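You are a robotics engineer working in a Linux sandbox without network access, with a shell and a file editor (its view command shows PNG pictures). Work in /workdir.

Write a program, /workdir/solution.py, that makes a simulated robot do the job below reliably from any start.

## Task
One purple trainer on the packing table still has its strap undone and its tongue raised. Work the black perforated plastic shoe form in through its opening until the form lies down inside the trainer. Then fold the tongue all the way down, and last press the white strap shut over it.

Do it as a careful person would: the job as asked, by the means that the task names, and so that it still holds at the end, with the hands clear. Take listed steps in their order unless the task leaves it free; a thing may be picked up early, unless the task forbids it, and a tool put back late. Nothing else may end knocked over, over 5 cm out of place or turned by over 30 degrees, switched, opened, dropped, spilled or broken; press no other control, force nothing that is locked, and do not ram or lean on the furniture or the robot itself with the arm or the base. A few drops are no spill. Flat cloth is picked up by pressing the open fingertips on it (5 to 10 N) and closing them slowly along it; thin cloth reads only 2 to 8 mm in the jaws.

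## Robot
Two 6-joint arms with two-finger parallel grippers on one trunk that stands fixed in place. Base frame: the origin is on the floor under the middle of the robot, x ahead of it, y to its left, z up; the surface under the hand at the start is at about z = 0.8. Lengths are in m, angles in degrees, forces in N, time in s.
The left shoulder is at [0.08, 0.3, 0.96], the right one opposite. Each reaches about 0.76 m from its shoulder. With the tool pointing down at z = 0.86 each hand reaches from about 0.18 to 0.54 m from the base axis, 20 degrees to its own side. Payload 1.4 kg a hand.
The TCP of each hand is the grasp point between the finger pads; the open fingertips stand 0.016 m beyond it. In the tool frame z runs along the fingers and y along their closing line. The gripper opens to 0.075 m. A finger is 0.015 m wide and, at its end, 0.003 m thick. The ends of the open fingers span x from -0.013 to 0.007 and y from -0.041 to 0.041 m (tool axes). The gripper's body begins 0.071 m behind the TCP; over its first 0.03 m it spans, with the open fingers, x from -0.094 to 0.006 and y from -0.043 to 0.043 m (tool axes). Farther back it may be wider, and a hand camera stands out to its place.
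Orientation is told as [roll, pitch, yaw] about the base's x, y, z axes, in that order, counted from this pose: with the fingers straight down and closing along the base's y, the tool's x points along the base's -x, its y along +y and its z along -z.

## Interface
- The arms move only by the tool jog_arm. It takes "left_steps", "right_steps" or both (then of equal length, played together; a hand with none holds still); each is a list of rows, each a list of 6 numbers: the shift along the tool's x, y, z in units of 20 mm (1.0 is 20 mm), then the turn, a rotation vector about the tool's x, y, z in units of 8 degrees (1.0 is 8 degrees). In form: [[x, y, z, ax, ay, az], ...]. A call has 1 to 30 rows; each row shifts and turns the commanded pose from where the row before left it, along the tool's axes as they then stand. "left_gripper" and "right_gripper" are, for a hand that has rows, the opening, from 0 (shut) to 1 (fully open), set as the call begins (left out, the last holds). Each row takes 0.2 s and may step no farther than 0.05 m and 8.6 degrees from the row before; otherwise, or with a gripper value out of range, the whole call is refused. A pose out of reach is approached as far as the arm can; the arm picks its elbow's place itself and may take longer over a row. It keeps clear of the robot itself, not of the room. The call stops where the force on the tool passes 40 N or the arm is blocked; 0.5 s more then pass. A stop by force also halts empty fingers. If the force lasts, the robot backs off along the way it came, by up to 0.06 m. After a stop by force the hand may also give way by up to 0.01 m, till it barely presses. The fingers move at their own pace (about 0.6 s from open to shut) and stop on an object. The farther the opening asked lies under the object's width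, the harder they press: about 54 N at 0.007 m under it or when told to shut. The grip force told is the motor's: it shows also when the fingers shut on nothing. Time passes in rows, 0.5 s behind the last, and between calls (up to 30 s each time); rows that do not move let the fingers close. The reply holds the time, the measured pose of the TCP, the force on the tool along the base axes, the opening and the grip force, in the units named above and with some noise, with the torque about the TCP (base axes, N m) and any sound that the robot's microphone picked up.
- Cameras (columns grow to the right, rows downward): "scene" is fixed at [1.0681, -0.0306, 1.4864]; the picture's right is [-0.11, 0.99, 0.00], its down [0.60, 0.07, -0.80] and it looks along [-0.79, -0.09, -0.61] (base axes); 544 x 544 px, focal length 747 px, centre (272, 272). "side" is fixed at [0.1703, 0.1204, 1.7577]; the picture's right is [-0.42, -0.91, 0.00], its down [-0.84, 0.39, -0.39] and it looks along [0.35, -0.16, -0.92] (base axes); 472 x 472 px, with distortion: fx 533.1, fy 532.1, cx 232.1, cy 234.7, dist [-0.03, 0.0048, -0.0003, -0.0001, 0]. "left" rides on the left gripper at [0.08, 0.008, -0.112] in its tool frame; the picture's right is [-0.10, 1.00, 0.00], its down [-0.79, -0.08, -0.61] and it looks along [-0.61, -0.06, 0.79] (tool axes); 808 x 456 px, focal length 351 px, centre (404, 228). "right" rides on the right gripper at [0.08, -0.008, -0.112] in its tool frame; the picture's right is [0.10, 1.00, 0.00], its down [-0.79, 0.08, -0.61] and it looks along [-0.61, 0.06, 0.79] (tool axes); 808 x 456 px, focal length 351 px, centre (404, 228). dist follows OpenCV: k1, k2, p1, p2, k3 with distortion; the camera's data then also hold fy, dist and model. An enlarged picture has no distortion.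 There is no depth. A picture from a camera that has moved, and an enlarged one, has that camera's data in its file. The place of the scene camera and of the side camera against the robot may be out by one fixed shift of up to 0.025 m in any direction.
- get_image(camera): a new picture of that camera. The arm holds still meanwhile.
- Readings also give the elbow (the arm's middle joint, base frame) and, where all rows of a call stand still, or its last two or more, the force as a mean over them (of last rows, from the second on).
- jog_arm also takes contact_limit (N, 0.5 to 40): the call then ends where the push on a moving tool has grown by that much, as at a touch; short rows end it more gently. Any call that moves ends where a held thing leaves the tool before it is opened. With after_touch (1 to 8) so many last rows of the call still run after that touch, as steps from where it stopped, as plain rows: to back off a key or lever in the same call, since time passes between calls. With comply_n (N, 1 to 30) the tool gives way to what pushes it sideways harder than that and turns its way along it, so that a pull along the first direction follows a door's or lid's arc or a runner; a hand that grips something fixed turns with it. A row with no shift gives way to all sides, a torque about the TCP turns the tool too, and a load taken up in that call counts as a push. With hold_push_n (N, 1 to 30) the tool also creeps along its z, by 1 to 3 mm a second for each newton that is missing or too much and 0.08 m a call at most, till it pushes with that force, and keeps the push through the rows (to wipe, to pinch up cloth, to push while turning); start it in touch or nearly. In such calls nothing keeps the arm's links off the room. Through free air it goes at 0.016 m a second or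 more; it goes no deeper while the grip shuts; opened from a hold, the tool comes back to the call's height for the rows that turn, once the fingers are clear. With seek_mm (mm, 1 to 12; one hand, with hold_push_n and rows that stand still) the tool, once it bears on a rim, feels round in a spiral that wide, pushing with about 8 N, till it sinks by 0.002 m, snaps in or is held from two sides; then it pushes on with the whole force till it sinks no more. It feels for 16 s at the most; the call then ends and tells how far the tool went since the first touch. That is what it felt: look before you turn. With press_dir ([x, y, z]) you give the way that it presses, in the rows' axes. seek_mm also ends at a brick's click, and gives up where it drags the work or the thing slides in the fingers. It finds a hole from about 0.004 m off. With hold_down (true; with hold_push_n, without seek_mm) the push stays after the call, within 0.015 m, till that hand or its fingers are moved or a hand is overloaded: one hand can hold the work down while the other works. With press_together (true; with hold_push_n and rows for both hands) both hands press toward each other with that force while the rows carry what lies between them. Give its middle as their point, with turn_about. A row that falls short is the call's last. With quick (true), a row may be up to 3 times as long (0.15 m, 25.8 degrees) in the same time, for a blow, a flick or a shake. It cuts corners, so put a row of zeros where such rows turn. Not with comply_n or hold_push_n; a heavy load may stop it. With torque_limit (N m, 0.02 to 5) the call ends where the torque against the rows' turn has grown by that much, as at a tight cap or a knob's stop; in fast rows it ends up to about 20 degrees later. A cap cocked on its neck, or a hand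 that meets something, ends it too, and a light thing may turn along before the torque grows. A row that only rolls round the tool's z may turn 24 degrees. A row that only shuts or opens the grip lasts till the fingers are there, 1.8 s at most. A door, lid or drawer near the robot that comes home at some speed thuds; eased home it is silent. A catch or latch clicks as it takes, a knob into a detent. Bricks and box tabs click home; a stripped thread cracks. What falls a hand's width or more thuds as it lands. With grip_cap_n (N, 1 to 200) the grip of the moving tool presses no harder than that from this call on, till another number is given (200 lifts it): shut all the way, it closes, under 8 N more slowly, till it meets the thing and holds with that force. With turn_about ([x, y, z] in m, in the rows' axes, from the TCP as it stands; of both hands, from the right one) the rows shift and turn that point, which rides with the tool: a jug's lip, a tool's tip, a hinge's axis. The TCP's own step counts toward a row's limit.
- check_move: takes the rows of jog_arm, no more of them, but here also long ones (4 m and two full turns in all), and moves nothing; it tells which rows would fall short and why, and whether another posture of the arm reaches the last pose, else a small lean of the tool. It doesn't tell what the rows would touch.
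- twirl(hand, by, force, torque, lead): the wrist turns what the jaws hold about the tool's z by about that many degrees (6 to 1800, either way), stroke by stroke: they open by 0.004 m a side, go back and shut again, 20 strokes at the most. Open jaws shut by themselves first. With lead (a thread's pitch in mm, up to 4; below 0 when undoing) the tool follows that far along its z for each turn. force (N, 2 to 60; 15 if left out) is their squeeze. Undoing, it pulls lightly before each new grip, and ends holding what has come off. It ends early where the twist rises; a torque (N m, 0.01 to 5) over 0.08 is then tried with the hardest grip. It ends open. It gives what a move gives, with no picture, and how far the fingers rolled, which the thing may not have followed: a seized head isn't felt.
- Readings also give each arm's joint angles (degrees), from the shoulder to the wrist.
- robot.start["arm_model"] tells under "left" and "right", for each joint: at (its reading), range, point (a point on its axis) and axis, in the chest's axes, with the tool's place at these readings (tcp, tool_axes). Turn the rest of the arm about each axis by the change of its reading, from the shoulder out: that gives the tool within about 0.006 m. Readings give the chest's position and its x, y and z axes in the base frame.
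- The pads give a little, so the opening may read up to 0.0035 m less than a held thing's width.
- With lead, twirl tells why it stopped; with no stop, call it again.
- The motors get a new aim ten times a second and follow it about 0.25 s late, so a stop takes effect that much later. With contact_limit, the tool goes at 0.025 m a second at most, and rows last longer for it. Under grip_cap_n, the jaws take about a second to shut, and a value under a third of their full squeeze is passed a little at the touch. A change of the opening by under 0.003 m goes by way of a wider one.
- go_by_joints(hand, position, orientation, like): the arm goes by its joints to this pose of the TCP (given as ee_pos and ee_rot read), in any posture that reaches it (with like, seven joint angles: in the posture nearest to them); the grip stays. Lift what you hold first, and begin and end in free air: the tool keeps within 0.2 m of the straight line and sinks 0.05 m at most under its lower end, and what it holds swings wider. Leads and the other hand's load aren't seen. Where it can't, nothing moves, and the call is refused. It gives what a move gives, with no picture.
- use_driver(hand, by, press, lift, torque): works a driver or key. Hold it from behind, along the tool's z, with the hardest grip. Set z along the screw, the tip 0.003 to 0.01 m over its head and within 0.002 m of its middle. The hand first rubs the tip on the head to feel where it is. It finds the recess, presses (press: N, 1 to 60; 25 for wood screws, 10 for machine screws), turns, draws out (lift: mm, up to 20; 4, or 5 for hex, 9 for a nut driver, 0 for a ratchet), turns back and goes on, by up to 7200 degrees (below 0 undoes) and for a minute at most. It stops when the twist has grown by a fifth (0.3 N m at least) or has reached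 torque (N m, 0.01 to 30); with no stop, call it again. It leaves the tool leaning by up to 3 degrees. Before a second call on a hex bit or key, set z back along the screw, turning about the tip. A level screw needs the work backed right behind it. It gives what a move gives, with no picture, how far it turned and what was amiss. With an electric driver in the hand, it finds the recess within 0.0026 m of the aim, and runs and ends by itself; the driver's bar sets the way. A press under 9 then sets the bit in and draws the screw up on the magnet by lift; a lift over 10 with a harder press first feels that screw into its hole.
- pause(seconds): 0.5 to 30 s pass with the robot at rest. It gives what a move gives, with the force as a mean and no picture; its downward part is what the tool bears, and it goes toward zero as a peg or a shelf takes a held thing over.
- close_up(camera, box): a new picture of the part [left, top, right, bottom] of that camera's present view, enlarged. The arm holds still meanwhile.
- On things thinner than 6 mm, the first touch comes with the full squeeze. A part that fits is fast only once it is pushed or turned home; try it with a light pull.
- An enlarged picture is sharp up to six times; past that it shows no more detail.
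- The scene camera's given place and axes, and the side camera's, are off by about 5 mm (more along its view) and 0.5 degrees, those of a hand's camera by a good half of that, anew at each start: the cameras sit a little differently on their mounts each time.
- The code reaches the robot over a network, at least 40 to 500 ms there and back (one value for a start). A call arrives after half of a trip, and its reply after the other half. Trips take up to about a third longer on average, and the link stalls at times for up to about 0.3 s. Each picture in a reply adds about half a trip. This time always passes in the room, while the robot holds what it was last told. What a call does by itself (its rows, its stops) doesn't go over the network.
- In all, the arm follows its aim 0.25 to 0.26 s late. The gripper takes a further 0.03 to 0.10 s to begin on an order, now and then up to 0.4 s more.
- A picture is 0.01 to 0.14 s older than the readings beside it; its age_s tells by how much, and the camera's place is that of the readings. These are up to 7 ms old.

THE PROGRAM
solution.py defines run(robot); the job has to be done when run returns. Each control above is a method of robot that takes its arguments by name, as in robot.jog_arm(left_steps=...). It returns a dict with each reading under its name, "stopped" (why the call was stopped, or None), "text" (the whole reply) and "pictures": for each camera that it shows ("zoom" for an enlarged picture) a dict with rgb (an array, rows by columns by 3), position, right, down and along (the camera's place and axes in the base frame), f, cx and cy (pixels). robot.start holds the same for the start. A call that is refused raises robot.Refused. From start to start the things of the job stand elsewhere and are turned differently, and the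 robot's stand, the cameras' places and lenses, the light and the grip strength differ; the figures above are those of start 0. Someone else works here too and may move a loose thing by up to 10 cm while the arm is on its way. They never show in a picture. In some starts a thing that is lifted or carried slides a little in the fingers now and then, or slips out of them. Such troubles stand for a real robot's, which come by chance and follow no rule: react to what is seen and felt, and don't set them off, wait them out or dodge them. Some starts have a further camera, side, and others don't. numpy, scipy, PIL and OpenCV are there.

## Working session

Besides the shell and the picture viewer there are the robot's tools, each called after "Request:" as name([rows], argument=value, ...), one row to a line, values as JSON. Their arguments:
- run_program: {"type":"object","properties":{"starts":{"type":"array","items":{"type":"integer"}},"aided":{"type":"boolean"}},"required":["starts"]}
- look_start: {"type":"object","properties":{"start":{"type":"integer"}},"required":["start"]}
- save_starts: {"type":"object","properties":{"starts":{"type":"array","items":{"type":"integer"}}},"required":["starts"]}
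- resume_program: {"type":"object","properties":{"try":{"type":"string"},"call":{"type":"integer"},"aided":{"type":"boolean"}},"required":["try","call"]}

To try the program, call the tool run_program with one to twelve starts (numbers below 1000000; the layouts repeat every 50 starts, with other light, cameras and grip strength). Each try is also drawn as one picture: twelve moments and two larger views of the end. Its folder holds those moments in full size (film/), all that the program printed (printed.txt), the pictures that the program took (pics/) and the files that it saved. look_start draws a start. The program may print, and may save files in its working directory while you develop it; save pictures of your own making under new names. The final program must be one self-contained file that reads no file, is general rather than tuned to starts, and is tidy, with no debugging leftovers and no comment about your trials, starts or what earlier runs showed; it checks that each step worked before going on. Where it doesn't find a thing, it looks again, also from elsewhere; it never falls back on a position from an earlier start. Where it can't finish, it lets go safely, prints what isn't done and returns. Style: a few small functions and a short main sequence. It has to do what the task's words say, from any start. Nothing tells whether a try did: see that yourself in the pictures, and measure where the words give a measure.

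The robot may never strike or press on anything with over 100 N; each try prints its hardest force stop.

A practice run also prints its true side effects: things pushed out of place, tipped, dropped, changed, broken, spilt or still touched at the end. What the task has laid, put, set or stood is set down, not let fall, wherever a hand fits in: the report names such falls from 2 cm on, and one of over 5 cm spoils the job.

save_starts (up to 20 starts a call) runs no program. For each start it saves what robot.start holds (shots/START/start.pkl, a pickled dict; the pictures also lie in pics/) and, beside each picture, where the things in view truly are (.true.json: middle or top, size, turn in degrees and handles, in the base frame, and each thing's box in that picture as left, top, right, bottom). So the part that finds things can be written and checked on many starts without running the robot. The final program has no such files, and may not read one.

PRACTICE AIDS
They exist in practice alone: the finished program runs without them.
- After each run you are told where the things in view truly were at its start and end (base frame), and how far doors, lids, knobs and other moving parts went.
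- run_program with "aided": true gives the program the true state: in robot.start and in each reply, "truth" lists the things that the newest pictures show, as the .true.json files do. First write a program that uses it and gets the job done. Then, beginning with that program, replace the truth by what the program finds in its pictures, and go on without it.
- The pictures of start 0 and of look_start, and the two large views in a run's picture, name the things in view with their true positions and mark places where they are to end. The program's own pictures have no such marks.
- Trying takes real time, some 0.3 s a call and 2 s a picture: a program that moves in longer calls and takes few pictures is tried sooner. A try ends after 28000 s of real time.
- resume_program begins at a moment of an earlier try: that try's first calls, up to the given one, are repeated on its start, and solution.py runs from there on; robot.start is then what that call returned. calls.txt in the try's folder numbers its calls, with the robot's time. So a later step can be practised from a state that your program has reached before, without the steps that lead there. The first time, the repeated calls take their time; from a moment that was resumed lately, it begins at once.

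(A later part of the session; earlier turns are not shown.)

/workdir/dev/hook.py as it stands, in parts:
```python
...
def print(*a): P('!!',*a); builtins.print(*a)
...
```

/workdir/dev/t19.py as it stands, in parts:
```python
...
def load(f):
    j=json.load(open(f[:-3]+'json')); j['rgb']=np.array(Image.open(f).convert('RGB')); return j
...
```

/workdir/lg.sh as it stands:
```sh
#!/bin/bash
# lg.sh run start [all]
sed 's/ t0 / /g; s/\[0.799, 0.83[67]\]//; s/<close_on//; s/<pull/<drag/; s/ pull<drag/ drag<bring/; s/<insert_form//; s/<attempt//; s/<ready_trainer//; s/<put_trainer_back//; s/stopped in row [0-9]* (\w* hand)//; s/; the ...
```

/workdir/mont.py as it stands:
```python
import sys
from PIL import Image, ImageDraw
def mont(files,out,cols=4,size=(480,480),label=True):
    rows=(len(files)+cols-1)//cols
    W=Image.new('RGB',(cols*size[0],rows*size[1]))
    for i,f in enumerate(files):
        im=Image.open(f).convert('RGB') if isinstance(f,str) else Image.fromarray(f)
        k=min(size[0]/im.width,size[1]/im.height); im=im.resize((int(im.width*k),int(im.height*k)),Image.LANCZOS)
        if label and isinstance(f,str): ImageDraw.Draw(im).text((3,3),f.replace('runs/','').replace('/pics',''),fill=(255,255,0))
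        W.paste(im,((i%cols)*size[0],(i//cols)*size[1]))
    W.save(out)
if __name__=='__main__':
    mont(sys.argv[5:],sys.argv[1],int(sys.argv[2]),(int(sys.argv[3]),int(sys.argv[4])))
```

View /tmp/m.png

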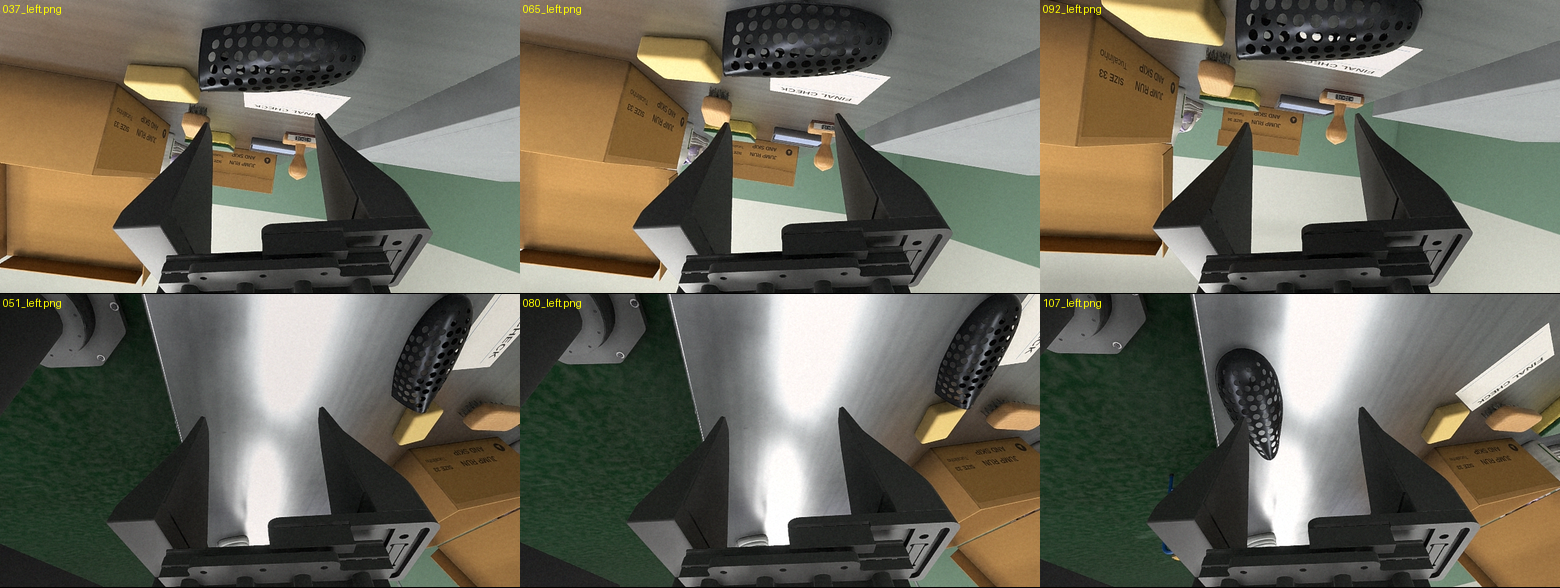

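Request:
run_program(starts=[36,30,35,39], aided=true)

```text
start 36: the program ran to its end; ended at 662 s after 323 calls; force stops 0; side effects: none; picture: runs/077_start36/film.png
truly, at the start (base frame, m): small shoe form middle [0.685, 0.215, 0.818], turned 9.0 degrees; small purple right trainer middle [0.513, -0.096, 0.852], turned -18.0 degrees; shoe tongue middle [0.524, -0.065, 0.903], turned to 75.0 degrees (shut 0.0, open 75.0); hook-and-loop strap middle [0.457, -0.075, 0.882], turned to 88.0 degrees (shut 0.0, open 88.0); inner side of the collar middle [0.476, -0.119, 0.871], turned to -0.0 degrees (shut 0.0, open 28.0); outer side of the collar middle [0.53, -0.137, 0.871], turned to -0.0 degrees (shut 0.0, open 28.0); strap end middle [0.438, -0.068, 0.936], turned to 70.4 degrees (shut 0.0, open 70.0); check card middle [0.78, 0.24, 0.8], turned -88.0 degrees; crepe rubber block middle [0.76, 0.11, 0.81], turned -78.0 degrees; outer side of the collar middle [0.815, -0.329, 0.871], turned to -0.0 degrees (shut 0.0, open 28.0); inner side of the collar middle [0.82, -0.385, 0.871], turned to -0.0 degrees (shut 0.0, open 28.0)
truly, at the end (base frame, m): small shoe form middle [0.519, -0.1, 0.84], turned -25.0 degrees; small purple right trainer middle [0.514, -0.107, 0.852], turned -22.0 degrees; shoe tongue middle [0.513, -0.112, 0.879], turned to -0.0 degrees (shut 0.0, open 75.0); hook-and-loop strap middle [0.499, -0.099, 0.883], turned to -0.0 degrees (shut 0.0, open 88.0); inner side of the collar middle [0.476, -0.129, 0.871], turned to -0.0 degrees (shut 0.0, open 28.0)
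truly, parts that move: shoe tongue turns from 0 (shut) to 75 (open) degrees: 75 at the start, -0 to 75 on the way, -0 at the end; hook-and-loop strap turns from 0 (shut) to 88 (open) degrees: 88 at the start, -0 to 88 on the way, -0 at the end; inner side of the collar turns from 0 (shut) to 28 (open) degrees: -0 at the start, -0 to 1.4 on the way, 1.4 at the end; outer side of the collar turns from 0 (shut) to 28 (open) degrees: -0 at the start, -0 to -0 on the way, -0 at the end; strap end turns from 0 (shut) to 70 (open) degrees: 70.4 at the start, 70.4 to 70.4 on the way, 70.4 at the end; outer side of the collar turns from 0 (shut) to 28 (open) degrees: -0 at the start, -0 to -0 on the way, -0 at the end; inner side of the collar turns from 0 (shut) to 28 (open) degrees: -0 at the start, -0 to -0 on the way, -0 at the end; inner side of the collar turns from 0 (shut) to 28 (open) degrees: -0 at the start, -0 to -0 on the way, -0 at the end
insert_form: the shoe form is not where it was
insert_form: the shoe form is not where it was
insert_form: the fingers have missed the shoe form
insert_form: the fingers have missed the shoe form
insert_form: the fingers have missed the shoe form
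insert_form: the fingers have missed the shoe form
insert_form: the shoe form is not where it was

start 30: the program ran to its end; ended at 391 s after 174 calls; force stops 0; side effects: none; picture: runs/077_start30/film.png
truly, at the start (base frame, m): small shoe form middle [0.506, -0.024, 0.818], turned 66.0 degrees; small purple right trainer middle [0.695, -0.18, 0.852], turned 17.0 degrees; shoe tongue middle [0.686, -0.148, 0.903], turned to 75.0 degrees (shut 0.0, open 75.0); hook-and-loop strap middle [0.637, -0.194, 0.882], turned to 88.0 degrees (shut 0.0, open 88.0); strap end middle [0.618, -0.2, 0.936], turned to 70.4 degrees (shut 0.0, open 70.0); inner side of the collar middle [0.679, -0.22, 0.871], turned to -0.0 degrees (shut 0.0, open 28.0); outer side of the collar middle [0.733, -0.203, 0.871], turned to -0.0 degrees (shut 0.0, open 28.0); check card middle [0.78, 0.19, 0.8], turned -88.0 degrees; outer side of the collar middle [0.815, -0.379, 0.871], turned to -0.0 degrees (shut 0.0, open 28.0); crepe rubber block middle [0.76, 0.06, 0.81], turned -78.0 degrees; inner side of the collar middle [0.82, -0.435, 0.871], turned to -0.0 degrees (shut 0.0, open 28.0)
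truly, at the end (base frame, m): small shoe form middle [0.643, -0.159, 0.84], turned 35.0 degrees; small purple right trainer middle [0.666, -0.19, 0.852], turned 31.0 degrees; shoe tongue middle [0.669, -0.193, 0.879], turned to -0.0 degrees (shut 0.0, open 75.0); hook-and-loop strap middle [0.65, -0.197, 0.883], turned to -0.0 degrees (shut 0.0, open 88.0)
truly, parts that move: shoe tongue turns from 0 (shut) to 75 (open) degrees: 75 at the start, -0 to 75 on the way, -0 at the end; hook-and-loop strap turns from 0 (shut) to 88 (open) degrees: 88 at the start, -0 to 88 on the way, -0 at the end; strap end turns from 0 (shut) to 70 (open) degrees: 70.4 at the start, -0 to 70.4 on the way, -0 at the end; inner side of the collar turns from 0 (shut) to 28 (open) degrees: -0 at the start, -0 to -0 on the way, -0 at the end; outer side of the collar turns from 0 (shut) to 28 (open) degrees: -0 at the start, -0 to -0 on the way, -0 at the end; outer side of the collar turns from 0 (shut) to 28 (open) degrees: -0 at the start, -0 to -0 on the way, -0 at the end; inner side of the collar turns from 0 (shut) to 28 (open) degrees: -0 at the start, -0 to -0 on the way, -0 at the end; shoe tongue turns from 0 (shut) to 75 (open) degrees: 75 at the start, 75 to 75 on the way, 75 at the end
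put_trainer_back: the trainer is out of reach
put_trainer_back: the trainer is out of reach
put_trainer_back: the trainer is out of reach
put_trainer_back: the trainer is out of reach
put_trainer_back: the trainer is out of reach
put_trainer_back: the trainer is out of reach
put_trainer_back: the trainer is out of reach
put_trainer_back: the trainer is out of reach
put_trainer_back: the trainer is out of reach
put_trainer_back: the trainer is out of reach
Not done: put_trainer_back

start 35: the program ran to its end; ended at 355 s after 160 calls; force stops 0; side effects: none; picture: runs/077_start35/film.png
truly, at the start (base frame, m): small shoe form middle [0.641, 0.181, 0.818], turned 44.0 degrees; small purple right trainer middle [0.652, -0.168, 0.852], turned -87.0 degrees; shoe tongue middle [0.685, -0.167, 0.903], turned to 75.0 degrees (shut 0.0, open 75.0); hook-and-loop strap middle [0.651, -0.109, 0.882], turned to 88.0 degrees (shut 0.0, open 88.0); outer side of the collar middle [0.62, -0.199, 0.871], turned to -0.0 degrees (shut 0.0, open 28.0); inner side of the collar middle [0.617, -0.143, 0.871], turned to -0.0 degrees (shut 0.0, open 28.0); strap end middle [0.65, -0.089, 0.936], turned to 70.4 degrees (shut 0.0, open 70.0); check card middle [0.78, 0.19, 0.8], turned -88.0 degrees; outer side of the collar middle [0.815, -0.379, 0.871], turned to -0.0 degrees (shut 0.0, open 28.0); crepe rubber block middle [0.76, 0.06, 0.81], turned -78.0 degrees
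truly, at the end (base frame, m): small shoe form middle [0.653, -0.167, 0.84], turned -86.0 degrees; small purple right trainer middle [0.645, -0.167, 0.852], turned -89.0 degrees; shoe tongue middle [0.64, -0.168, 0.879], turned to -0.0 degrees (shut 0.0, open 75.0); hook-and-loop strap middle [0.647, -0.15, 0.883], turned to -0.0 degrees (shut 0.0, open 88.0)
truly, parts that move: shoe tongue turns from 0 (shut) to 75 (open) degrees: 75 at the start, -0 to 75 on the way, -0 at the end; hook-and-loop strap turns from 0 (shut) to 88 (open) degrees: 88 at the start, -0 to 88 on the way, -0 at the end; outer side of the collar turns from 0 (shut) to 28 (open) degrees: -0 at the start, -0 to -0 on the way, -0 at the end; inner side of the collar turns from 0 (shut) to 28 (open) degrees: -0 at the start, -0 to 9.3 on the way, -0 at the end; strap end turns from 0 (shut) to 70 (open) degrees: 70.4 at the start, -0 to 70.4 on the way, -0 at the end; outer side of the collar turns from 0 (shut) to 28 (open) degrees: -0 at the start, -0 to -0 on the way, -0 at the end; shoe tongue turns from 0 (shut) to 75 (open) degrees: 75 at the start, 75 to 75 on the way, 75 at the end; hook-and-loop strap turns from 0 (shut) to 88 (open) degrees: 88 at the start, 88 to 88 on the way, 88 at the end
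insert_form: the shoe form is not where it was

start 39: the program ran to its end; ended at 307 s after 160 calls; force stops 0; side effects: none; picture: runs/077_start39/film.png
truly, at the start (base frame, m): small shoe form middle [0.535, 0.236, 0.818], turned -124.0 degrees; small purple right trainer middle [0.617, -0.05, 0.852], turned 46.0 degrees; shoe tongue middle [0.594, -0.026, 0.903], turned to 75.0 degrees (shut 0.0, open 75.0); hook-and-loop strap middle [0.574, -0.091, 0.882], turned to 88.0 degrees (shut 0.0, open 88.0); strap end middle [0.559, -0.105, 0.936], turned to 70.4 degrees (shut 0.0, open 70.0); inner side of the collar middle [0.622, -0.093, 0.871], turned to -0.0 degrees (shut 0.0, open 28.0); check card middle [0.73, 0.24, 0.8], turned -88.0 degrees; outer side of the collar middle [0.661, -0.052, 0.871], turned to -0.0 degrees (shut 0.0, open 28.0); outer side of the collar middle [0.765, -0.329, 0.871], turned to -0.0 degrees (shut 0.0, open 28.0); crepe rubber block middle [0.71, 0.11, 0.81], turned -78.0 degrees; small purple left trainer middle [0.801, -0.355, 0.852], turned -86.0 degrees
truly, at the end (base frame, m): small shoe form middle [0.614, -0.051, 0.839], turned 42.0 degrees; small purple right trainer middle [0.622, -0.061, 0.852], turned 39.0 degrees; shoe tongue middle [0.625, -0.064, 0.879], turned to -0.0 degrees (shut 0.0, open 75.0); hook-and-loop strap middle [0.607, -0.07, 0.883], turned to -0.0 degrees (shut 0.0, open 88.0)
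truly, parts that move: shoe tongue turns from 0 (shut) to 75 (open) degrees: 75 at the start, -0 to 75 on the way, -0 at the end; hook-and-loop strap turns from 0 (shut) to 88 (open) degrees: 88 at the start, -0 to 88 on the way, -0 at the end; strap end turns from 0 (shut) to 70 (open) degrees: 70.4 at the start, -0 to 70.4 on the way, -0 at the end; inner side of the collar turns from 0 (shut) to 28 (open) degrees: -0 at the start, -0 to 13.5 on the way, -0 at the end; outer side of the collar turns from 0 (shut) to 28 (open) degrees: -0 at the start, -0 to -0 on the way, -0 at the end; outer side of the collar turns from 0 (shut) to 28 (open) degrees: -0 at the start, -0 to -0 on the way, -0 at the end; shoe box lid turns from 0 (shut) to 125 (open) degrees: 108 at the start, 108 to 108 on the way, 108 at the end; outer side of the collar turns from 0 (shut) to 28 (open) degrees: -0 at the start, -0 to -0 on the way, -0 at the end
```

```bash
cd /workdir && ./lg.sh 077 36 | sed -n '8,75p' | sed 's/shoe \[[^]]*\] [-0-9]* //'; echo; ./lg.sh 077 35 | sed -n '8,32p'| sed 's/shoe \[[^]]*\] [-0-9]* //'
```

```text
41s r drag<bring [4 -0.1 1.5] w8 F0 | t1 form [-149 -552 18] y-168 ci 1.0
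44s r grip<drag<bring [4.9 0.9 1.5] w42 F0 | form [-149 -551 18] y-168 
 see form 1.00 [-9.3 -13 -0.3 -0 0 0.9]
plan left w .04 cost 10 to [0.5 .202] 10.0
 see form .79 [0.2 -3.6 25.4 -26.9 177 -16.4]
 see form .57 [-2.4 2 26.4 -26.6 177 -16.5]
71s l close_on<drag [10.8 -1.2 27.3] w70 F6 | form [-158 -550 18] y-167 
71s l close_on<drag [-2.4 1.4 0.7] w70 F-1 | form [-157 -550 18] y-167 
76s l grip<drag [-1.3 0.8 1.4] w40 F0 | 
80s l drag<bring [4.3 -0.9 4 ] w40 F-2 | form [-169 -550 18] y-167 
82s l grip<drag<bring [6.3 -9.8 7.4] w70 F1 | 
plan left w .0515 cost 1.1 to [.51 .05] -41.0
 see form .07 [-202.8 22.9 -0.4 -0 0 -9.8]
 see Zform .09 [-220.2 19.5 36.6 -46.3 172.1 -17.1]
!! insert_form: the form is not where it was
 see form 1.00 [-8.9 -12.9 -0.3 -0 0 0.2]
plan left w .04 cost 10 to [0.5 0.2] 10.0
 see form .81 [-0.5 -3.4 26.8 -29.2 176.2 -16.4]
 see form .61 [-3.5 4.1 27.7 -27.9 176.4 -16.4]
118s l close_on<drag [9.6 -0.4 23.5] w70 F4 | form [-179 -549 18] y-167 
119s l close_on<drag [0.9 -2 6.5] w70 F0 | form [-178 -549 18] y-167 
123s l grip<drag [0.8 -2.4 2.4] w40 F0 | 
127s l drag<bring [4.2 -0.8 4.6] w40 F-1 | form [-193 -547 18] y-169 
130s l grip<drag<bring [6.6 -9 8 ] w70 F1 | 
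plan left w .0515 cost 1.1 to [.51 .05] -41.0
 see form .14 [-231.5 11.9 15.9 0.1 -0 -7.9]
 see Zform .04 [-229.9 13.6 9.2 0 -0 -7.8]
!! insert_form: the form is not where it was
 see form 1.00 [-9.4 -13.7 -0.3 -0 0 1.2]
plan left w .04 cost 10.6 to [0.5 .195] 9.0
 see form .99 [7.1 -4.5 7.9 1 0.3 1.8]
 see form .80 [6 -1.9 7.9 1 0.3 1 ]
168s l close_on<drag [0.8 0.2 2 ] w70 F-1 | form [-189 -547 18] y-172 
172s l grip<drag [1.6 -1.7 3.3] w40 F0 | form [-189 -546 18] y-173 
176s l drag<bring [15.9 -2.6 19.2] w40 F-1 | form [31 -505 18] y-166 
177s l drag<bring [14.2 -4.2 19.2] w40 F1 | form [48 -503 18] y-168 
180s l grip<drag<bring [11.3 -3.1 16.1] w70 F1 | form [50 -496 18] y-168 
plan left w .0515 cost 1.1 to [.51 .05] -36.0
 see form .89 [5.2 -4.3 -0.9 -1 -0.9 -0.7]
 see form .90 [3.1 -6.8 0.2 -1.1 -1 -1.5]
204s l grip<drag [0.3 -0 1.7] w73 F2 | 
206s l grip<drag<bring [0.3 -0 1.7] w73 F2 | 
!! insert_form: the fingers have missed the form
plan left w .0515 cost 2 to [.51 .05] -31.0
 see form .93 [4.9 -5.4 1.3 -1.8 -1.8 -1.1]
 see form .94 [3.8 -5.8 1.8 -1.8 -1.9 -1.1]
225s l grip<drag [-0.6 0.5 2 ] w70 F1 | 
227s l grip<drag<bring [-3.1 0.5 1.9] w75 F2 | 
!! insert_form: the fingers have missed the form
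plan left w .0515 cost 1.1 to [.498 .108] 8.0
 see form .83 [3.5 -6.5 -0.7 -0.1 -0.8 -1.1]
 see form .83 [1.8 -6.5 -0.8 -0.1 -0.9 -1.1]
248s l grip<drag [0.3 1 1.9] w74 F1 | 
251s l grip<drag<bring [0.6 0.7 2.6] w75 F1 | 
!! insert_form: the fingers have missed the form
plan left w .0515 cost 1.1 to [.51 .05] -37.0
 see form .89 [5.3 -7.7 -0.7 -1.5 -0.4 -2 ]
 see form .86 [3.8 -4.9 0.3 -1.6 -0.5 -1.6]
271s l grip<drag [-1 -0.5 1.6] w70 F2 | 
274s l grip<drag<bring [-3.3 -1.6 2.1] w75 F1 | 
!! insert_form: the fingers have missed the form
plan left w .0515 cost 1.4 to [.498 .108] 7.0
 see form .92 [1 -0.9 -3.6 -0.3 -0.6 -1 ]
 see form .83 [-0.2 -1.7 -3.1 -0.3 -0.6 -1.4]
296s l grip<drag [2.2 -0.6 2.4] w51 F3 | form [48 -496 18] y-169 t1 
297s l drag<bring [2.8 0.5 9.3] w51 F4 | form [26 -439 18] y-168 
300s l grip<drag<bring [1.5 1.1 10.9] w75 F1 | 
plan right w .0515 cost 2.8 to [.51 .05] -37.0

42s r drag<bring [-0.3 2.9 -0.9] w9 F-0 | form [-145 -509 18] y-137 
46s r grip<drag<bring [2.1 4.1 -0.1] w41 F-0 | form [-146 -509 18] y-137 
 see form .90 [-3.6 -5.6 -0.2 -0 -0 0.5]
plan left w .0515 cost 1.8 to [0.5 .175] 44.0
 see form 1.00 [0.5 0.6 -7.8 0.1 0.1 -3.3]
69s l drag<bring [1.3 1.4 -0.1] w75 F0 | form [-90 -531 18] y-141 
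70s l reach<drag [1.4 -0.2 2.9] w75 F1 | form [-60 -543 18] y-143 
 see form .08 [98.4 -23.8 -7.7 0.1 0.1 2.3]
!! insert_form: the form is not where it was
 see form .99 [-2 -12.8 26.6 109.1 -142 17.2]
plan left w .0515 cost 1.1 to [.51 .05] -39.0
 see form 1.00 [-0.2 2.8 -4.7 0.6 -0.3 -2.4]
 see form .97 [0.8 1.2 -5.1 0.6 -0.3 -2.4]
103s l grip<drag [1.4 -0.1 1.4] w51 F0 | form [-61 -543 19] y-143 t2 [.799 .838]
109s l drag<bring [1.4 -4.3 8 ] w50 F2 | form [-12 -372 18] y144 t1 
112s l grip<drag<bring [2.4 -2.1 7.2] w75 F3 | form [-12 -372 18] y143 
plan left w .0515 cost 1 to [.505 -.08 ] -143.0
 see form .98 [-1.4 7.3 -2.7 0 0 -2.1]
 see form .71 [-0.5 4.5 -1.8 0.1 -0 -1.3]
136s l grip<drag [0.1 0.9 1.3] w52 F0 | form [-12 -372 18] y143 t1 [0.8 .837]
142s l drag<bring [1.4 -1.3 3.2] w52 F0 | form [-3 -248 19] y37 t2 [.799 .838]
145s l grip<drag<bring [1.1 -0.9 3.4] w75 F0 | form [-2 -248 18] y38 
168s r grip<survey<survey [-0.7 1.3 -0.7] w75 F-1 | 
 see trainer .78 [-10.2 2.9 -5.1 1 2.8 -0.9]
rgb purple [109 90 123] .22
```

```bash
cd /workdir && ./lg.sh 077 30 | head -20 | sed 's/ form.*//'; ./lg.sh 077 30 | tail -32 | head -22 | sed 's/ form.*//'; cat src/b_see.py | sed -n '1,60p'
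```

```text
 see trainer .93 [-6.6 -16.3 0 0 0 -0.1]
plan right w .011 cost 9.6 to [.548 -.241] 17.0
23s r travel<hover [1.1 1.7 0.5] w41 F-5 | shoe [.695 -.18] 17
 see trainer .70 [15.1 -0.1 -6.4 -0.1 -0.8 0.1]
 see Ztrainer .65 [11.5 0.2 -4.7 -0.2 0.1 0.2]
 see trainer .42 [22.2 0 -5.9 -0.1 -0.7 -1.8]
35s r grip<drag [1.7 0.1 0.7] w15 F2 | shoe [.695 -.179] 17
38s r drag<bring [1.4 1.4 -0.9] w15 F-1 | shoe [.534 -.239] 17
41s r grip<drag<bring [1.5 0.9 -1.4] w41 F0 | shoe [.535 -.239] 17
plan right w .011 cost 0.4 to [.505 -.33 ] 178.0
 see trainer .83 [4 -9.1 -7.9 -0.1 0.2 -0.8]
 see trainer .86 [3.5 -8.2 -8 -0.4 0.3 -0.7]
65s r grip<drag [1.8 1.4 3.8] w7 F1 | shoe [.532 -.242] 21
74s r drag<bring [2 3.3 0.4] w7 F-0 | shoe [.513 -.333] -176
78s r grip<drag<bring [2.4 4.4 0 ] w41 F0 | shoe [.513 -.333] -176
 see
plan left w .0515 cost 1.4 to [.51 .05] 161.0
 see
 see
114s l grip<drag [-2.3 -1.2 2.8] w52 F1 | shoe [.513 -.333] -176
316s r trace<press [1 4 96] w0 F17 | shoe [.516 -.333] -177
strap 95
326s r grip<survey<survey [-0.2 -0.1 -0 ] w75 F-4 | 
 see trainer .81 [-2.5 11.5 -15.3 1.4 1.1 0 ]
rgb white [255 255 255] -.00
colour white
plan right w .063 cost 1 to [.574 -.23 ] 29.0
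 see trainer .81 [-0.6 8.1 -7.8 -0.5 0.6 -0.1]
 see trainer .68 [-2.5 14 -8.2 -0.4 0.6 -0.7]
340s r grip<drag [0.6 -1.4 -0.8] w69 F1 | shoe [.517 -.333] -177
350s r drag<bring [-7.4 -4.5 0.7] w69 F-2 | shoe [.558 -.227] 30
351s r drag<bring [-9.6 -6.5 2.1] w69 F3 | shoe [.563 -.225 .853] 30 t1
353s r grip<drag<bring [-5.8 -5.4 2.2] w75 F1 | shoe [.564 -.224] 30
355s r drag<bring [0.7 -1.8 0.2] w75 F2 | shoe [.565 -.224] 31
plan right w .063 cost 6.6 to [.669 -.196] 29.0
 see trainer .90 [7.9 -7 -7.7 -0.1 -0.2 -0.7]
369s r grip<drag [0 -1.5 0.9] w70 F2 | 
372s r drag<bring [-4.2 -5.5 3 ] w70 F3 | shoe [.657 -.196 .854] 31 t4
373s r drag<bring [-3.3 -6.6 3.7] w70 F4 | shoe [.662 -.192 .855] 32 t6
376s r grip<drag<bring [-1.2 -5.7 4.5] w75 F2 | shoe [.665 -.19] 31
378s r drag<bring [0.6 -0.9 -0.6] w75 F-0 | shoe [.666 -.19] 31
!! put_trainer_back: the trainer is out of reach
# ---------------------------------------------------------------- shapes (mm; x right, y to the toe, z up from the sole)

COLLAR = [(-27.2, -27.6, 84.9), (-26, -40.3, 80.2), (-24.5, -54, 75), (-21.2, -68.6, 79), (-18.4, -82.1, 85.2),
          (-14.1, -95.6, 91.6), (-7.2, -103.4, 96.7), (0, -105.8, 98.4)]
THROAT = [(27.7, -21.9, 84), (26.5, -8.3, 77.7), (23.1, 5.2, 71.9), (16.5, 18.2, 67.9), (8.1, 25.3, 66.5), (0, 27.5, 67)]
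TONGUE = [(22.4, 25.1, 72.1), (25.6, 25.4, 89.9), (27.5, 27, 110.8), (23.6, 32.1, 124.9), (12.5, 42.1, 133), (0, 45.5, 135.3)]
OPEN_STRAP = [(x, y, z) for x, z in ((-55, 75), (-66, 100), (-72, 120), (-87, 145), (-80, 174)) for y in (-11, 17)]
HEEL = [(-7, -100, 99), (0, -102, 101), (7, -100, 99)]
TONGUE_HINGE, TONGUE_RAISED = (0, 0.030, 0.066), 75
FORM_SECTIONS = [(-53.5, 16.1, 36.2), (-35, 21.9, 33.5), (-18, 26.5, 31), (0, 27.5, 27), (18, 27.2, 23),  # y, half width, height
                 (33.3, 24, 19.3), (43.4, 19, 15.3), (50.5, 10.5, 10.4), (53.5, 3, 2)]


def piping(half, count):
    """Points and tangents along a mirrored curve."""
    knots = np.r_[half, np.multiply(half, [-1, 1, 1])[-2::-1]] / 1000
    curve, at = CubicSpline(np.arange(len(knots)), knots), np.linspace(0, len(knots) - 1, count)
    return curve(at), curve(at, 1)


def form_shell():
    y, width, height = PchipInterpolator(np.arange(9), FORM_SECTIONS)(np.linspace(0, 8, 25)).T[..., None]
    arc = np.linspace(0, np.pi, 21)
    across = np.sign(np.cos(arc)) * abs(np.cos(arc)) ** np.interp(y, [-53, 0], [1, 0.5])
    return np.stack(np.broadcast_arrays(width * across, y, height * np.sin(arc) ** 1.55), -1).reshape(-1, 3) / 1000


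PIPINGS = piping(COLLAR, 56), piping(THROAT, 28), piping(TONGUE, 32)
SHELL = form_shell()


def tongue_at(angle):
    return pose(TONGUE_HINGE) @ turn("x", TONGUE_RAISED - angle) @ inv(pose(TONGUE_HINGE))


def flatten(points, eye, centre):
    """The points as a camera at eye that looks at centre would see them."""
    along = unit(centre - eye)
    return ((points - eye) @ np.linalg.svd(along[None])[2][1:].T / ((points - eye) @ along)[:, None]).astype(np.float32)


def trainer_outline(eye, tongue=TONGUE_RAISED):
    """The edges of the trainer's piping as seen from eye: points, outward directions, and how tint and light fall there."""
    (collar, collar_way), (throat, throat_way), (flap, flap_way) = PIPINGS
    folded = tongue_at(tongue)
    flap, flap_way = apply(folded, flap), flap_way @ folded[:3, :3].T
    line = np.r_[collar, collar, throat, flap]
    part = np.repeat(np.arange(4), [len(collar), len(collar), len(throat), len(flap)])
    out = unit(np.cross(np.r_[collar_way, collar_way, throat_way, flap_way], eye - line))
    out[part == 3] *= np.sign(((flap - flap.mean(0)) * out[part == 3]).sum(1))[:, None]
    padding = np.interp(line[:, 1], [-0.106, -0.1, -0.056, -0.034], [6, 4.7, 4.6, 2.5]) - 2.2 * out[:, 2]
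    points = line + np.choose(part, [3.9, -padding, -2.2, 1.5])[:, None] / 1000 * out
    seen = flatten(points, eye, flap.mean(0))
    cover = cv2.convexHull(np.r_[seen[part == 3], flatten(np.array([TONGUE_HINGE]), eye, flap.mean(0))])
    behind = norm(points - eye, axis=1) > norm(flap - eye, axis=1).min()
    clear = (part == 3) | ~behind | [cv2.pointPolygonTest(cover, spot.tolist(), False) < 0 for spot in seen]
    clear |= apply(inv(folded), eye)[1] < 0.025
    return points[clear], out[clear], np.array([(0.8, 0.6), (0.2, -0.8), (0.2, -0.8), (0.8, 0.6)])[part[clear]]
```

Request:
save_starts(starts=[20,21,22,23,24,25,26,27,28,29,30,31,32,33,34,35,36,37,38,39])

```text
shots/20: start.pkl, pics/000_scene.true.json, pics/000_right.true.json, pics/000_left.true.json, pics/000_side.true.json
shots/21: start.pkl, pics/000_scene.true.json, pics/000_right.true.json, pics/000_left.true.json, pics/000_side.true.json
shots/22: start.pkl, pics/000_scene.true.json, pics/000_right.true.json, pics/000_left.true.json, pics/000_side.true.json
shots/23: start.pkl, pics/000_scene.true.json, pics/000_right.true.json, pics/000_left.true.json, pics/000_side.true.json
shots/24: start.pkl, pics/000_scene.true.json, pics/000_right.true.json, pics/000_left.true.json, pics/000_side.true.json
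shots/25: start.pkl, pics/000_scene.true.json, pics/000_right.true.json, pics/000_left.true.json, pics/000_side.true.json
shots/26: start.pkl, pics/000_scene.true.json, pics/000_right.true.json, pics/000_left.true.json, pics/000_side.true.json
shots/27: start.pkl, pics/000_scene.true.json, pics/000_right.true.json, pics/000_left.true.json, pics/000_side.true.json
shots/28: start.pkl, pics/000_scene.true.json, pics/000_right.true.json, pics/000_left.true.json, pics/000_side.true.json
shots/29: start.pkl, pics/000_scene.true.json, pics/000_right.true.json, pics/000_left.true.json, pics/000_side.true.json
shots/30: start.pkl, pics/000_scene.true.json, pics/000_right.true.json, pics/000_left.true.json, pics/000_side.true.json
shots/31: start.pkl, pics/000_scene.true.json, pics/000_right.true.json, pics/000_left.true.json, pics/000_side.true.json
shots/32: start.pkl, pics/000_scene.true.json, pics/000_right.true.json, pics/000_left.true.json, pics/000_side.true.json
shots/33: start.pkl, pics/000_scene.true.json, pics/000_right.true.json, pics/000_left.true.json, pics/000_side.true.json
shots/34: start.pkl, pics/000_scene.true.json, pics/000_right.true.json, pics/000_left.true.json, pics/000_side.true.json
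shots/35: start.pkl, pics/000_scene.true.json, pics/000_right.true.json, pics/000_left.true.json, pics/000_side.true.json
shots/36: start.pkl, pics/000_scene.true.json, pics/000_right.true.json, pics/000_left.true.json, pics/000_side.true.json
shots/37: start.pkl, pics/000_scene.true.json, pics/000_right.true.json, pics/000_left.true.json, pics/000_side.true.json
shots/38: start.pkl, pics/000_scene.true.json, pics/000_right.true.json, pics/000_left.true.json, pics/000_side.true.json
shots/39: start.pkl, pics/000_scene.true.json, pics/000_right.true.json, pics/000_left.true.json, pics/000_side.true.json
```

```bash
cd /workdir && sed -n '60,220p' src/b_see.py; ls runs/077_start36 | head -30 | tr '\n' ' '
```

```text
def form_outline(eye, count=72):
    """The form's silhouette as seen from eye: points, and directions away from it."""
    seen = flatten(SHELL, eye, SHELL.mean(0))
    corners = cv2.convexHull(seen, returnPoints=False)[:, 0]
    corners = np.r_[corners, corners[0]]
    length = np.r_[0, np.cumsum(norm(np.diff(seen[corners], axis=0), axis=1))]
    at = np.linspace(0, length[-1], count, endpoint=False)
    line = np.stack([np.interp(at, length, c) for c in SHELL[corners].T], -1)
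    out = unit(np.cross(np.diff(SHELL[corners], axis=0)[np.searchsorted(length, at, "right") - 1], eye - line))
    return line, out * np.sign(((line - SHELL.mean(0)) * out).sum(1))[:, None], np.ones((count, 1))


# ---------------------------------------------------------------- seeing

LEVEL = np.array([0.01, 0.01, 0.002, 0.5, 0.5, 8])
LOOSE = np.array([0.01, 0.01, 0.01, 3, 3, 5])
IN_HAND = np.array([0.004, 0.004, 0.004, 8, 8, 8])


class View:
    """One picture with its camera's data."""

    def __init__(self, picture):
        self.rgb = picture["rgb"].astype(np.float32)
        self.camera = pose(picture["position"], np.c_[picture["right"], picture["down"], picture["along"]])
        self.f, self.centre = picture["f"], np.array([picture["cx"], picture["cy"]]) - 0.5
        self.hidden = np.zeros(self.rgb.shape[:2], np.uint8)

    def pixels(self, T, points):
        seen = apply(inv(self.camera) @ T, points)
        return self.f * seen[..., :2] / np.maximum(seen[..., 2:], 0.005) + self.centre

    def eye(self, T):
        return apply(inv(T), self.camera[:3, 3])

    def scale(self, T):
        """Pixels to the metre at T."""
        return self.f / max(apply(inv(self.camera), T[:3, 3])[2], 0.05)

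    def box(self, T, radius):
        """The part of the picture round T: left, top, right, bottom."""
        corners = self.pixels(T, (0, 0, 0)) + radius * self.scale(T) * np.array([[-1], [1]])
        return np.clip(corners, 0, self.hidden.shape[::-1]).astype(int).ravel().tolist()

    def hide(self, T, points, margin=7):
        hull = cv2.convexHull(self.pixels(T, points).round().astype(np.int32))
        cv2.fillPoly(self.hidden, [hull], 1)
        cv2.polylines(self.hidden, [hull], True, 1, 2 * margin)

    def purple(self):
        """Purple tint and lightness."""
        smooth = cv2.GaussianBlur(self.rgb, (0, 0), 0.8)
        tint = np.clip(np.log(smooth + 12) @ np.float32([0.5, -1, 0.5]), 0.02, 0.22) / 0.2
        return np.where(self.hidden, np.nan, [tint, 2 * np.log(smooth[..., 1] + 60)])

    def colour(self, T):
        """Whether the picture is purple, white or black round the place T."""
        spots = self.pixels(T, [*product((-0.003, 0, 0.003), (-0.005, 0, 0.005), [0])])
        tint, light = np.median(sample(self.purple(), spots[None]), (1, 2))
        return "purple" if tint > 0.85 else "white" if light > 10.3 else "black"

    def black(self, T):
        """Darkness, with light spots of the size of the form's holes at T filled in."""
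        size = int(0.008 * self.scale(T)) | 1
        light = cv2.GaussianBlur(self.rgb.max(2), (0, 0), 0.7)
        light = cv2.morphologyEx(light, cv2.MORPH_OPEN, cv2.getStructuringElement(cv2.MORPH_ELLIPSE, (size, size)))
        return np.where(self.hidden, np.nan, [-2 * np.log(light + 60)])

    def drawn(self, outline, T):
        points, out, falls = outline(self.eye(T))
        at = self.pixels(T, points)
        return points, at, unit(self.pixels(T, points + 1e-4 * out) - at), falls.T


def sample(shade, spots):
    return np.array([cv2.remap(layer, spots.astype(np.float32), None, cv2.INTER_LINEAR, borderValue=np.nan) for layer in shade])


def slide(view, shade, outline, T, reach):
    """Slide the outline over the picture by up to reach (m); the best score, and the pose that goes with it."""
    points, at, out, falls = view.drawn(outline, T)
    step = max(1.0, 0.002 * view.scale(T))
    count = int(reach * view.scale(T) / step)
    offsets = step * np.mgrid[-count:count + 1, -count:count + 1].T.reshape(-1, 1, 2)
    inside, outside = (sample(shade, at + side * step * out + offsets) for side in (-1.2, 1.2))
    scores = np.nan_to_num(np.minimum(np.maximum(falls[:, None] * (inside - outside), 0).sum(0) / 0.6, 1), nan=0.2).mean(1)
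    middle = apply(T, points.mean(0))
    spot = view.pixels(T, points.mean(0)) + offsets[scores.argmax(), 0]
    ray = view.camera[:3, :3] @ np.r_[(spot - view.centre) / view.f, 1]
    found = view.camera[:3, 3] + ray * (middle[2] - view.camera[2, 3]) / min(ray[2], -0.1)
    return scores.max(), pose(found - middle) @ T


def edges(shade, at, out, falls, reach):
    """Offset (px) and strength of the steepest fall in shade near each outline point; NaN where it is hidden."""
    steps = np.arange(-reach - 3, reach + 3.1, 0.5)
    profile = sample(shade, at[:, None] + steps[:, None] * out[:, None])
    fall = np.nan_to_num(np.maximum(-8 * falls[..., None] * gaussian_filter1d(profile, 2.0, order=1), 0).sum(0))
    best = (fall * np.exp(-0.5 * (steps / reach) ** 2))[:, 1:-1].argmax(1) + 1
    a, b, c = (fall[np.arange(len(at)), best + k] for k in (-1, 0, 1))
    offset = steps[best] + 0.5 * np.clip(0.5 * (a - c) / (a - 2 * b + c - 1e-9), -1, 1)
    return offset, b + 0 * profile[0, :, len(steps) // 2]


def snap(view, shade, outline, T, spread, least):
    """Pull the outline onto the picture's edges; the share of it that lies on an edge, and the pose.

    spread tells how far the pose may differ from T: x, y, z in m, then turns about them in degrees.
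    least is the part of the outline that has to be in view for a full share.
    """
    prior, probes = T, np.diag([1e-4] * 3 + [1e-2] * 3)
    for width in (0.005, 0.004, 0.003, 0.003, 0.002, 0.002, 0.0015, 0.0015):
        reach = max(2.0, width * view.scale(T))
        points, at, out, falls = view.drawn(outline, T)
        offset, strength = edges(shade, at, out, falls, reach)
        trust = np.clip((np.nan_to_num(strength) - 0.1) / 0.4, 0, 1)
        slopes = np.stack([((view.pixels(nudge(T, p), points) - at) * out).sum(1) / p.sum() for p in probes], 1) * spread
        change = np.zeros(6)
        for _ in range(4):
            weight = trust / (1 + ((offset - slopes @ change) / (0.3 * reach)) ** 2) / max(2, 0.0015 * view.scale(T)) ** 2
            change = np.linalg.solve(slopes.T * weight @ slopes + np.eye(6), slopes.T * weight @ offset + gap(T, prior) / spread)
        T = nudge(T, change * spread)
    hits = (abs(offset - slopes @ change) < 0.6 * reach) & (trust > 0.1)
    return hits.sum() / max(np.isfinite(strength).sum(), least * len(at)), T


def blobs(view, layer, height, count=5):
    """The places on the table's front part where this layer stands out most from what is round it."""
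    x, y = np.mgrid[0.33:0.76:0.005, -0.48:0.4:0.005]
    top = sample([layer], view.pixels(np.eye(4), np.stack([x, y, 0 * x + TABLE + height], -1)))[0]
    seen = np.isfinite(top) * 1.0
    narrow, wide = (gaussian_filter(np.nan_to_num(top), s) / (gaussian_filter(seen, s) + 1e-9) for s in (3.5, 9))
    peaks = (narrow - wide) * seen
    peaks *= peaks == maximum_filter(peaks, 21)
    return [on_table(x.flat[k], y.flat[k], 0) for k in np.argsort(-peaks, None)[:count] if peaks.flat[k] > 0.03]


def likeliest(fits):
    """The best of these shares with their poses; in doubt, a thing is the right way up."""
    return max(fits, key=lambda found: found[0] + 0.025 * found[1][2, 2])


def fit(view, thing, guesses, reach, spread, least=0.4):
    """The thing's best pose near one of the guesses, and the share of its outline that the picture bears out."""
    shade = thing.shade(view, guesses[0])
    for reach, keep in ((reach, 9), (0.008, 4)):
        scored = sorted((slide(view, shade, thing.outline, T, reach) for T in guesses), key=lambda found: -found[0])
        guesses = [T for _, T in scored[:keep]]
    return likeliest(snap(view, shade, thing.outline, T, spread, least) for T in guesses)


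def search(view, thing, possible):
    """Look for the thing at any possible place in the picture, lying in any way."""
    spots = blobs(view, thing.shade(view, on_table(0.55, 0, 0))[0], thing.middle[2])
    guesses = [*filter(possible, (spot @ turn("z", yaw) @ shift(y=-thing.middle[1]) @ rest
                                  for spot in spots for yaw in range(0, 360, 12) for rest in thing.rests))]
    return fit(view, thing, guesses, 0.03, LEVEL, 0.95) if guesses else (0, None)


calls.txt d01_iner.png d02_iner.png d03_iner.png d04_iner.png d05_form.png d06_form.png d07_form.png d08_form.png d09_form.png d10_form.png d11_form.png d12_form.png d13_form.png d14_form.png d15_form.png d16_form.png d17_form.png d18_form.png d19_form.png d20_form.png d21_form.png d22_form.png d23_form.png d24_form.png d25_form.png d26_form.png d27_form.png d28_form.png d29_form.png 
```

```bash
cd /workdir && python3 - <<'E'
import glob,json
rows=[]
for s in range(40):
    th={}
    for f in glob.glob(f'/workdir/shots/{s}/pics/*.true.json'):
        d=json.load(open(f))
        for t in (d if isinstance(d,list) else d.get('things',d)): th[t['name']]=t
    c=th.get('check card',{'centre':[0,0]})['centre']; t=th['small purple right trainer']; f=th['small shoe form']
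    rows.append((c[0],c[1],s,t['centre'][:2],t['yaw'],f['centre'][:2],f['yaw']))
for r in sorted(rows): print('%.2f %.2f %2d T %s %4d F %s %4d'%r)
E
cd runs/077_start36; python3 /workdir/mont.py /tmp/m.png 2 808 456 d06_form.png d07_form.png d16_form.png d17_form.png
```

```text
0.68 0.14  3 T [0.524, -0.285]   -6 F [0.403, 0.075]  164
0.68 0.14  8 T [0.511, -0.279]   10 F [0.555, -0.015]    7
0.68 0.14 18 T [0.539, -0.231]   69 F [0.505, 0.146]  133
0.68 0.14 20 T [0.52, -0.259]   60 F [0.483, 0.06]    2
0.68 0.24 37 T [0.479, -0.127]  154 F [0.549, 0.177]   99
0.68 0.24 38 T [0.451, -0.178]   33 F [0.554, 0.173]   86
0.73 0.14  6 T [0.593, -0.196]  -48 F [0.583, 0.02]  -81
0.73 0.14 13 T [0.557, -0.276]   90 F [0.565, -0.005]  127
0.73 0.14 22 T [0.636, -0.245] -171 F [0.478, 0.079]   49
0.73 0.14 26 T [0.588, -0.231] -178 F [0.456, -0.052]  132
0.73 0.14 34 T [0.603, -0.255] -174 F [0.579, 0.102]  -21
0.73 0.19  0 T [0.567, -0.144]  160 F [0.459, 0.069]   46
0.73 0.19  2 T [0.563, -0.23]  -50 F [0.509, 0.006]   39
0.73 0.19  5 T [0.643, -0.197]   16 F [0.6, 0.164] -109
0.73 0.19  7 T [0.452, -0.105]   12 F [0.605, 0.075] -166
0.73 0.19 10 T [0.543, -0.149]  -11 F [0.514, 0.036]   97
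0.73 0.19 15 T [0.587, -0.138]  -62 F [0.563, 0.056]  133
0.73 0.19 16 T [0.502, -0.205]   57 F [0.476, 0.079]  116
0.73 0.19 17 T [0.586, -0.142]  119 F [0.477, 0.036]  -75
0.73 0.19 23 T [0.492, -0.16] -170 F [0.564, 0.209]   80
0.73 0.19 28 T [0.568, -0.181]  146 F [0.493, 0.041]  -97
0.73 0.19 29 T [0.668, -0.175] -165 F [0.494, 0.022]   58
0.73 0.19 33 T [0.6, -0.15]  -39 F [0.521, 0.106]    8
0.73 0.24  1 T [0.51, -0.066] -111 F [0.45, 0.177]   94
0.73 0.24  9 T [0.482, -0.105] -137 F [0.548, 0.139]  -46
0.73 0.24 14 T [0.516, -0.039]  118 F [0.605, 0.258]   -6
0.73 0.24 19 T [0.555, -0.058]  127 F [0.549, 0.218]  103
0.73 0.24 21 T [0.556, -0.106] -158 F [0.444, 0.152] -149
0.73 0.24 24 T [0.539, -0.067]  -68 F [0.454, 0.09]  162
0.73 0.24 25 T [0.643, -0.072]  158 F [0.573, 0.249] -101
0.73 0.24 27 T [0.498, -0.158]  156 F [0.51, 0.165]  -80
0.73 0.24 31 T [0.559, -0.063] -160 F [0.636, 0.221]  -85
0.73 0.24 32 T [0.502, -0.08]  -33 F [0.505, 0.259]  -43
0.73 0.24 39 T [0.617, -0.05]   46 F [0.535, 0.236] -124
0.78 0.14  4 T [0.644, -0.12]   89 F [0.606, 0.163]   63
0.78 0.19 11 T [0.565, -0.19]  -90 F [0.529, 0.102]   89
0.78 0.19 12 T [0.611, -0.186]  145 F [0.563, 0.195] -129
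0.78 0.19 30 T [0.695, -0.18]   17 F [0.506, -0.024]   66
0.78 0.19 35 T [0.652, -0.168]  -87 F [0.641, 0.181]   44
0.78 0.24 36 T [0.513, -0.096]  -18 F [0.685, 0.215]    9
```

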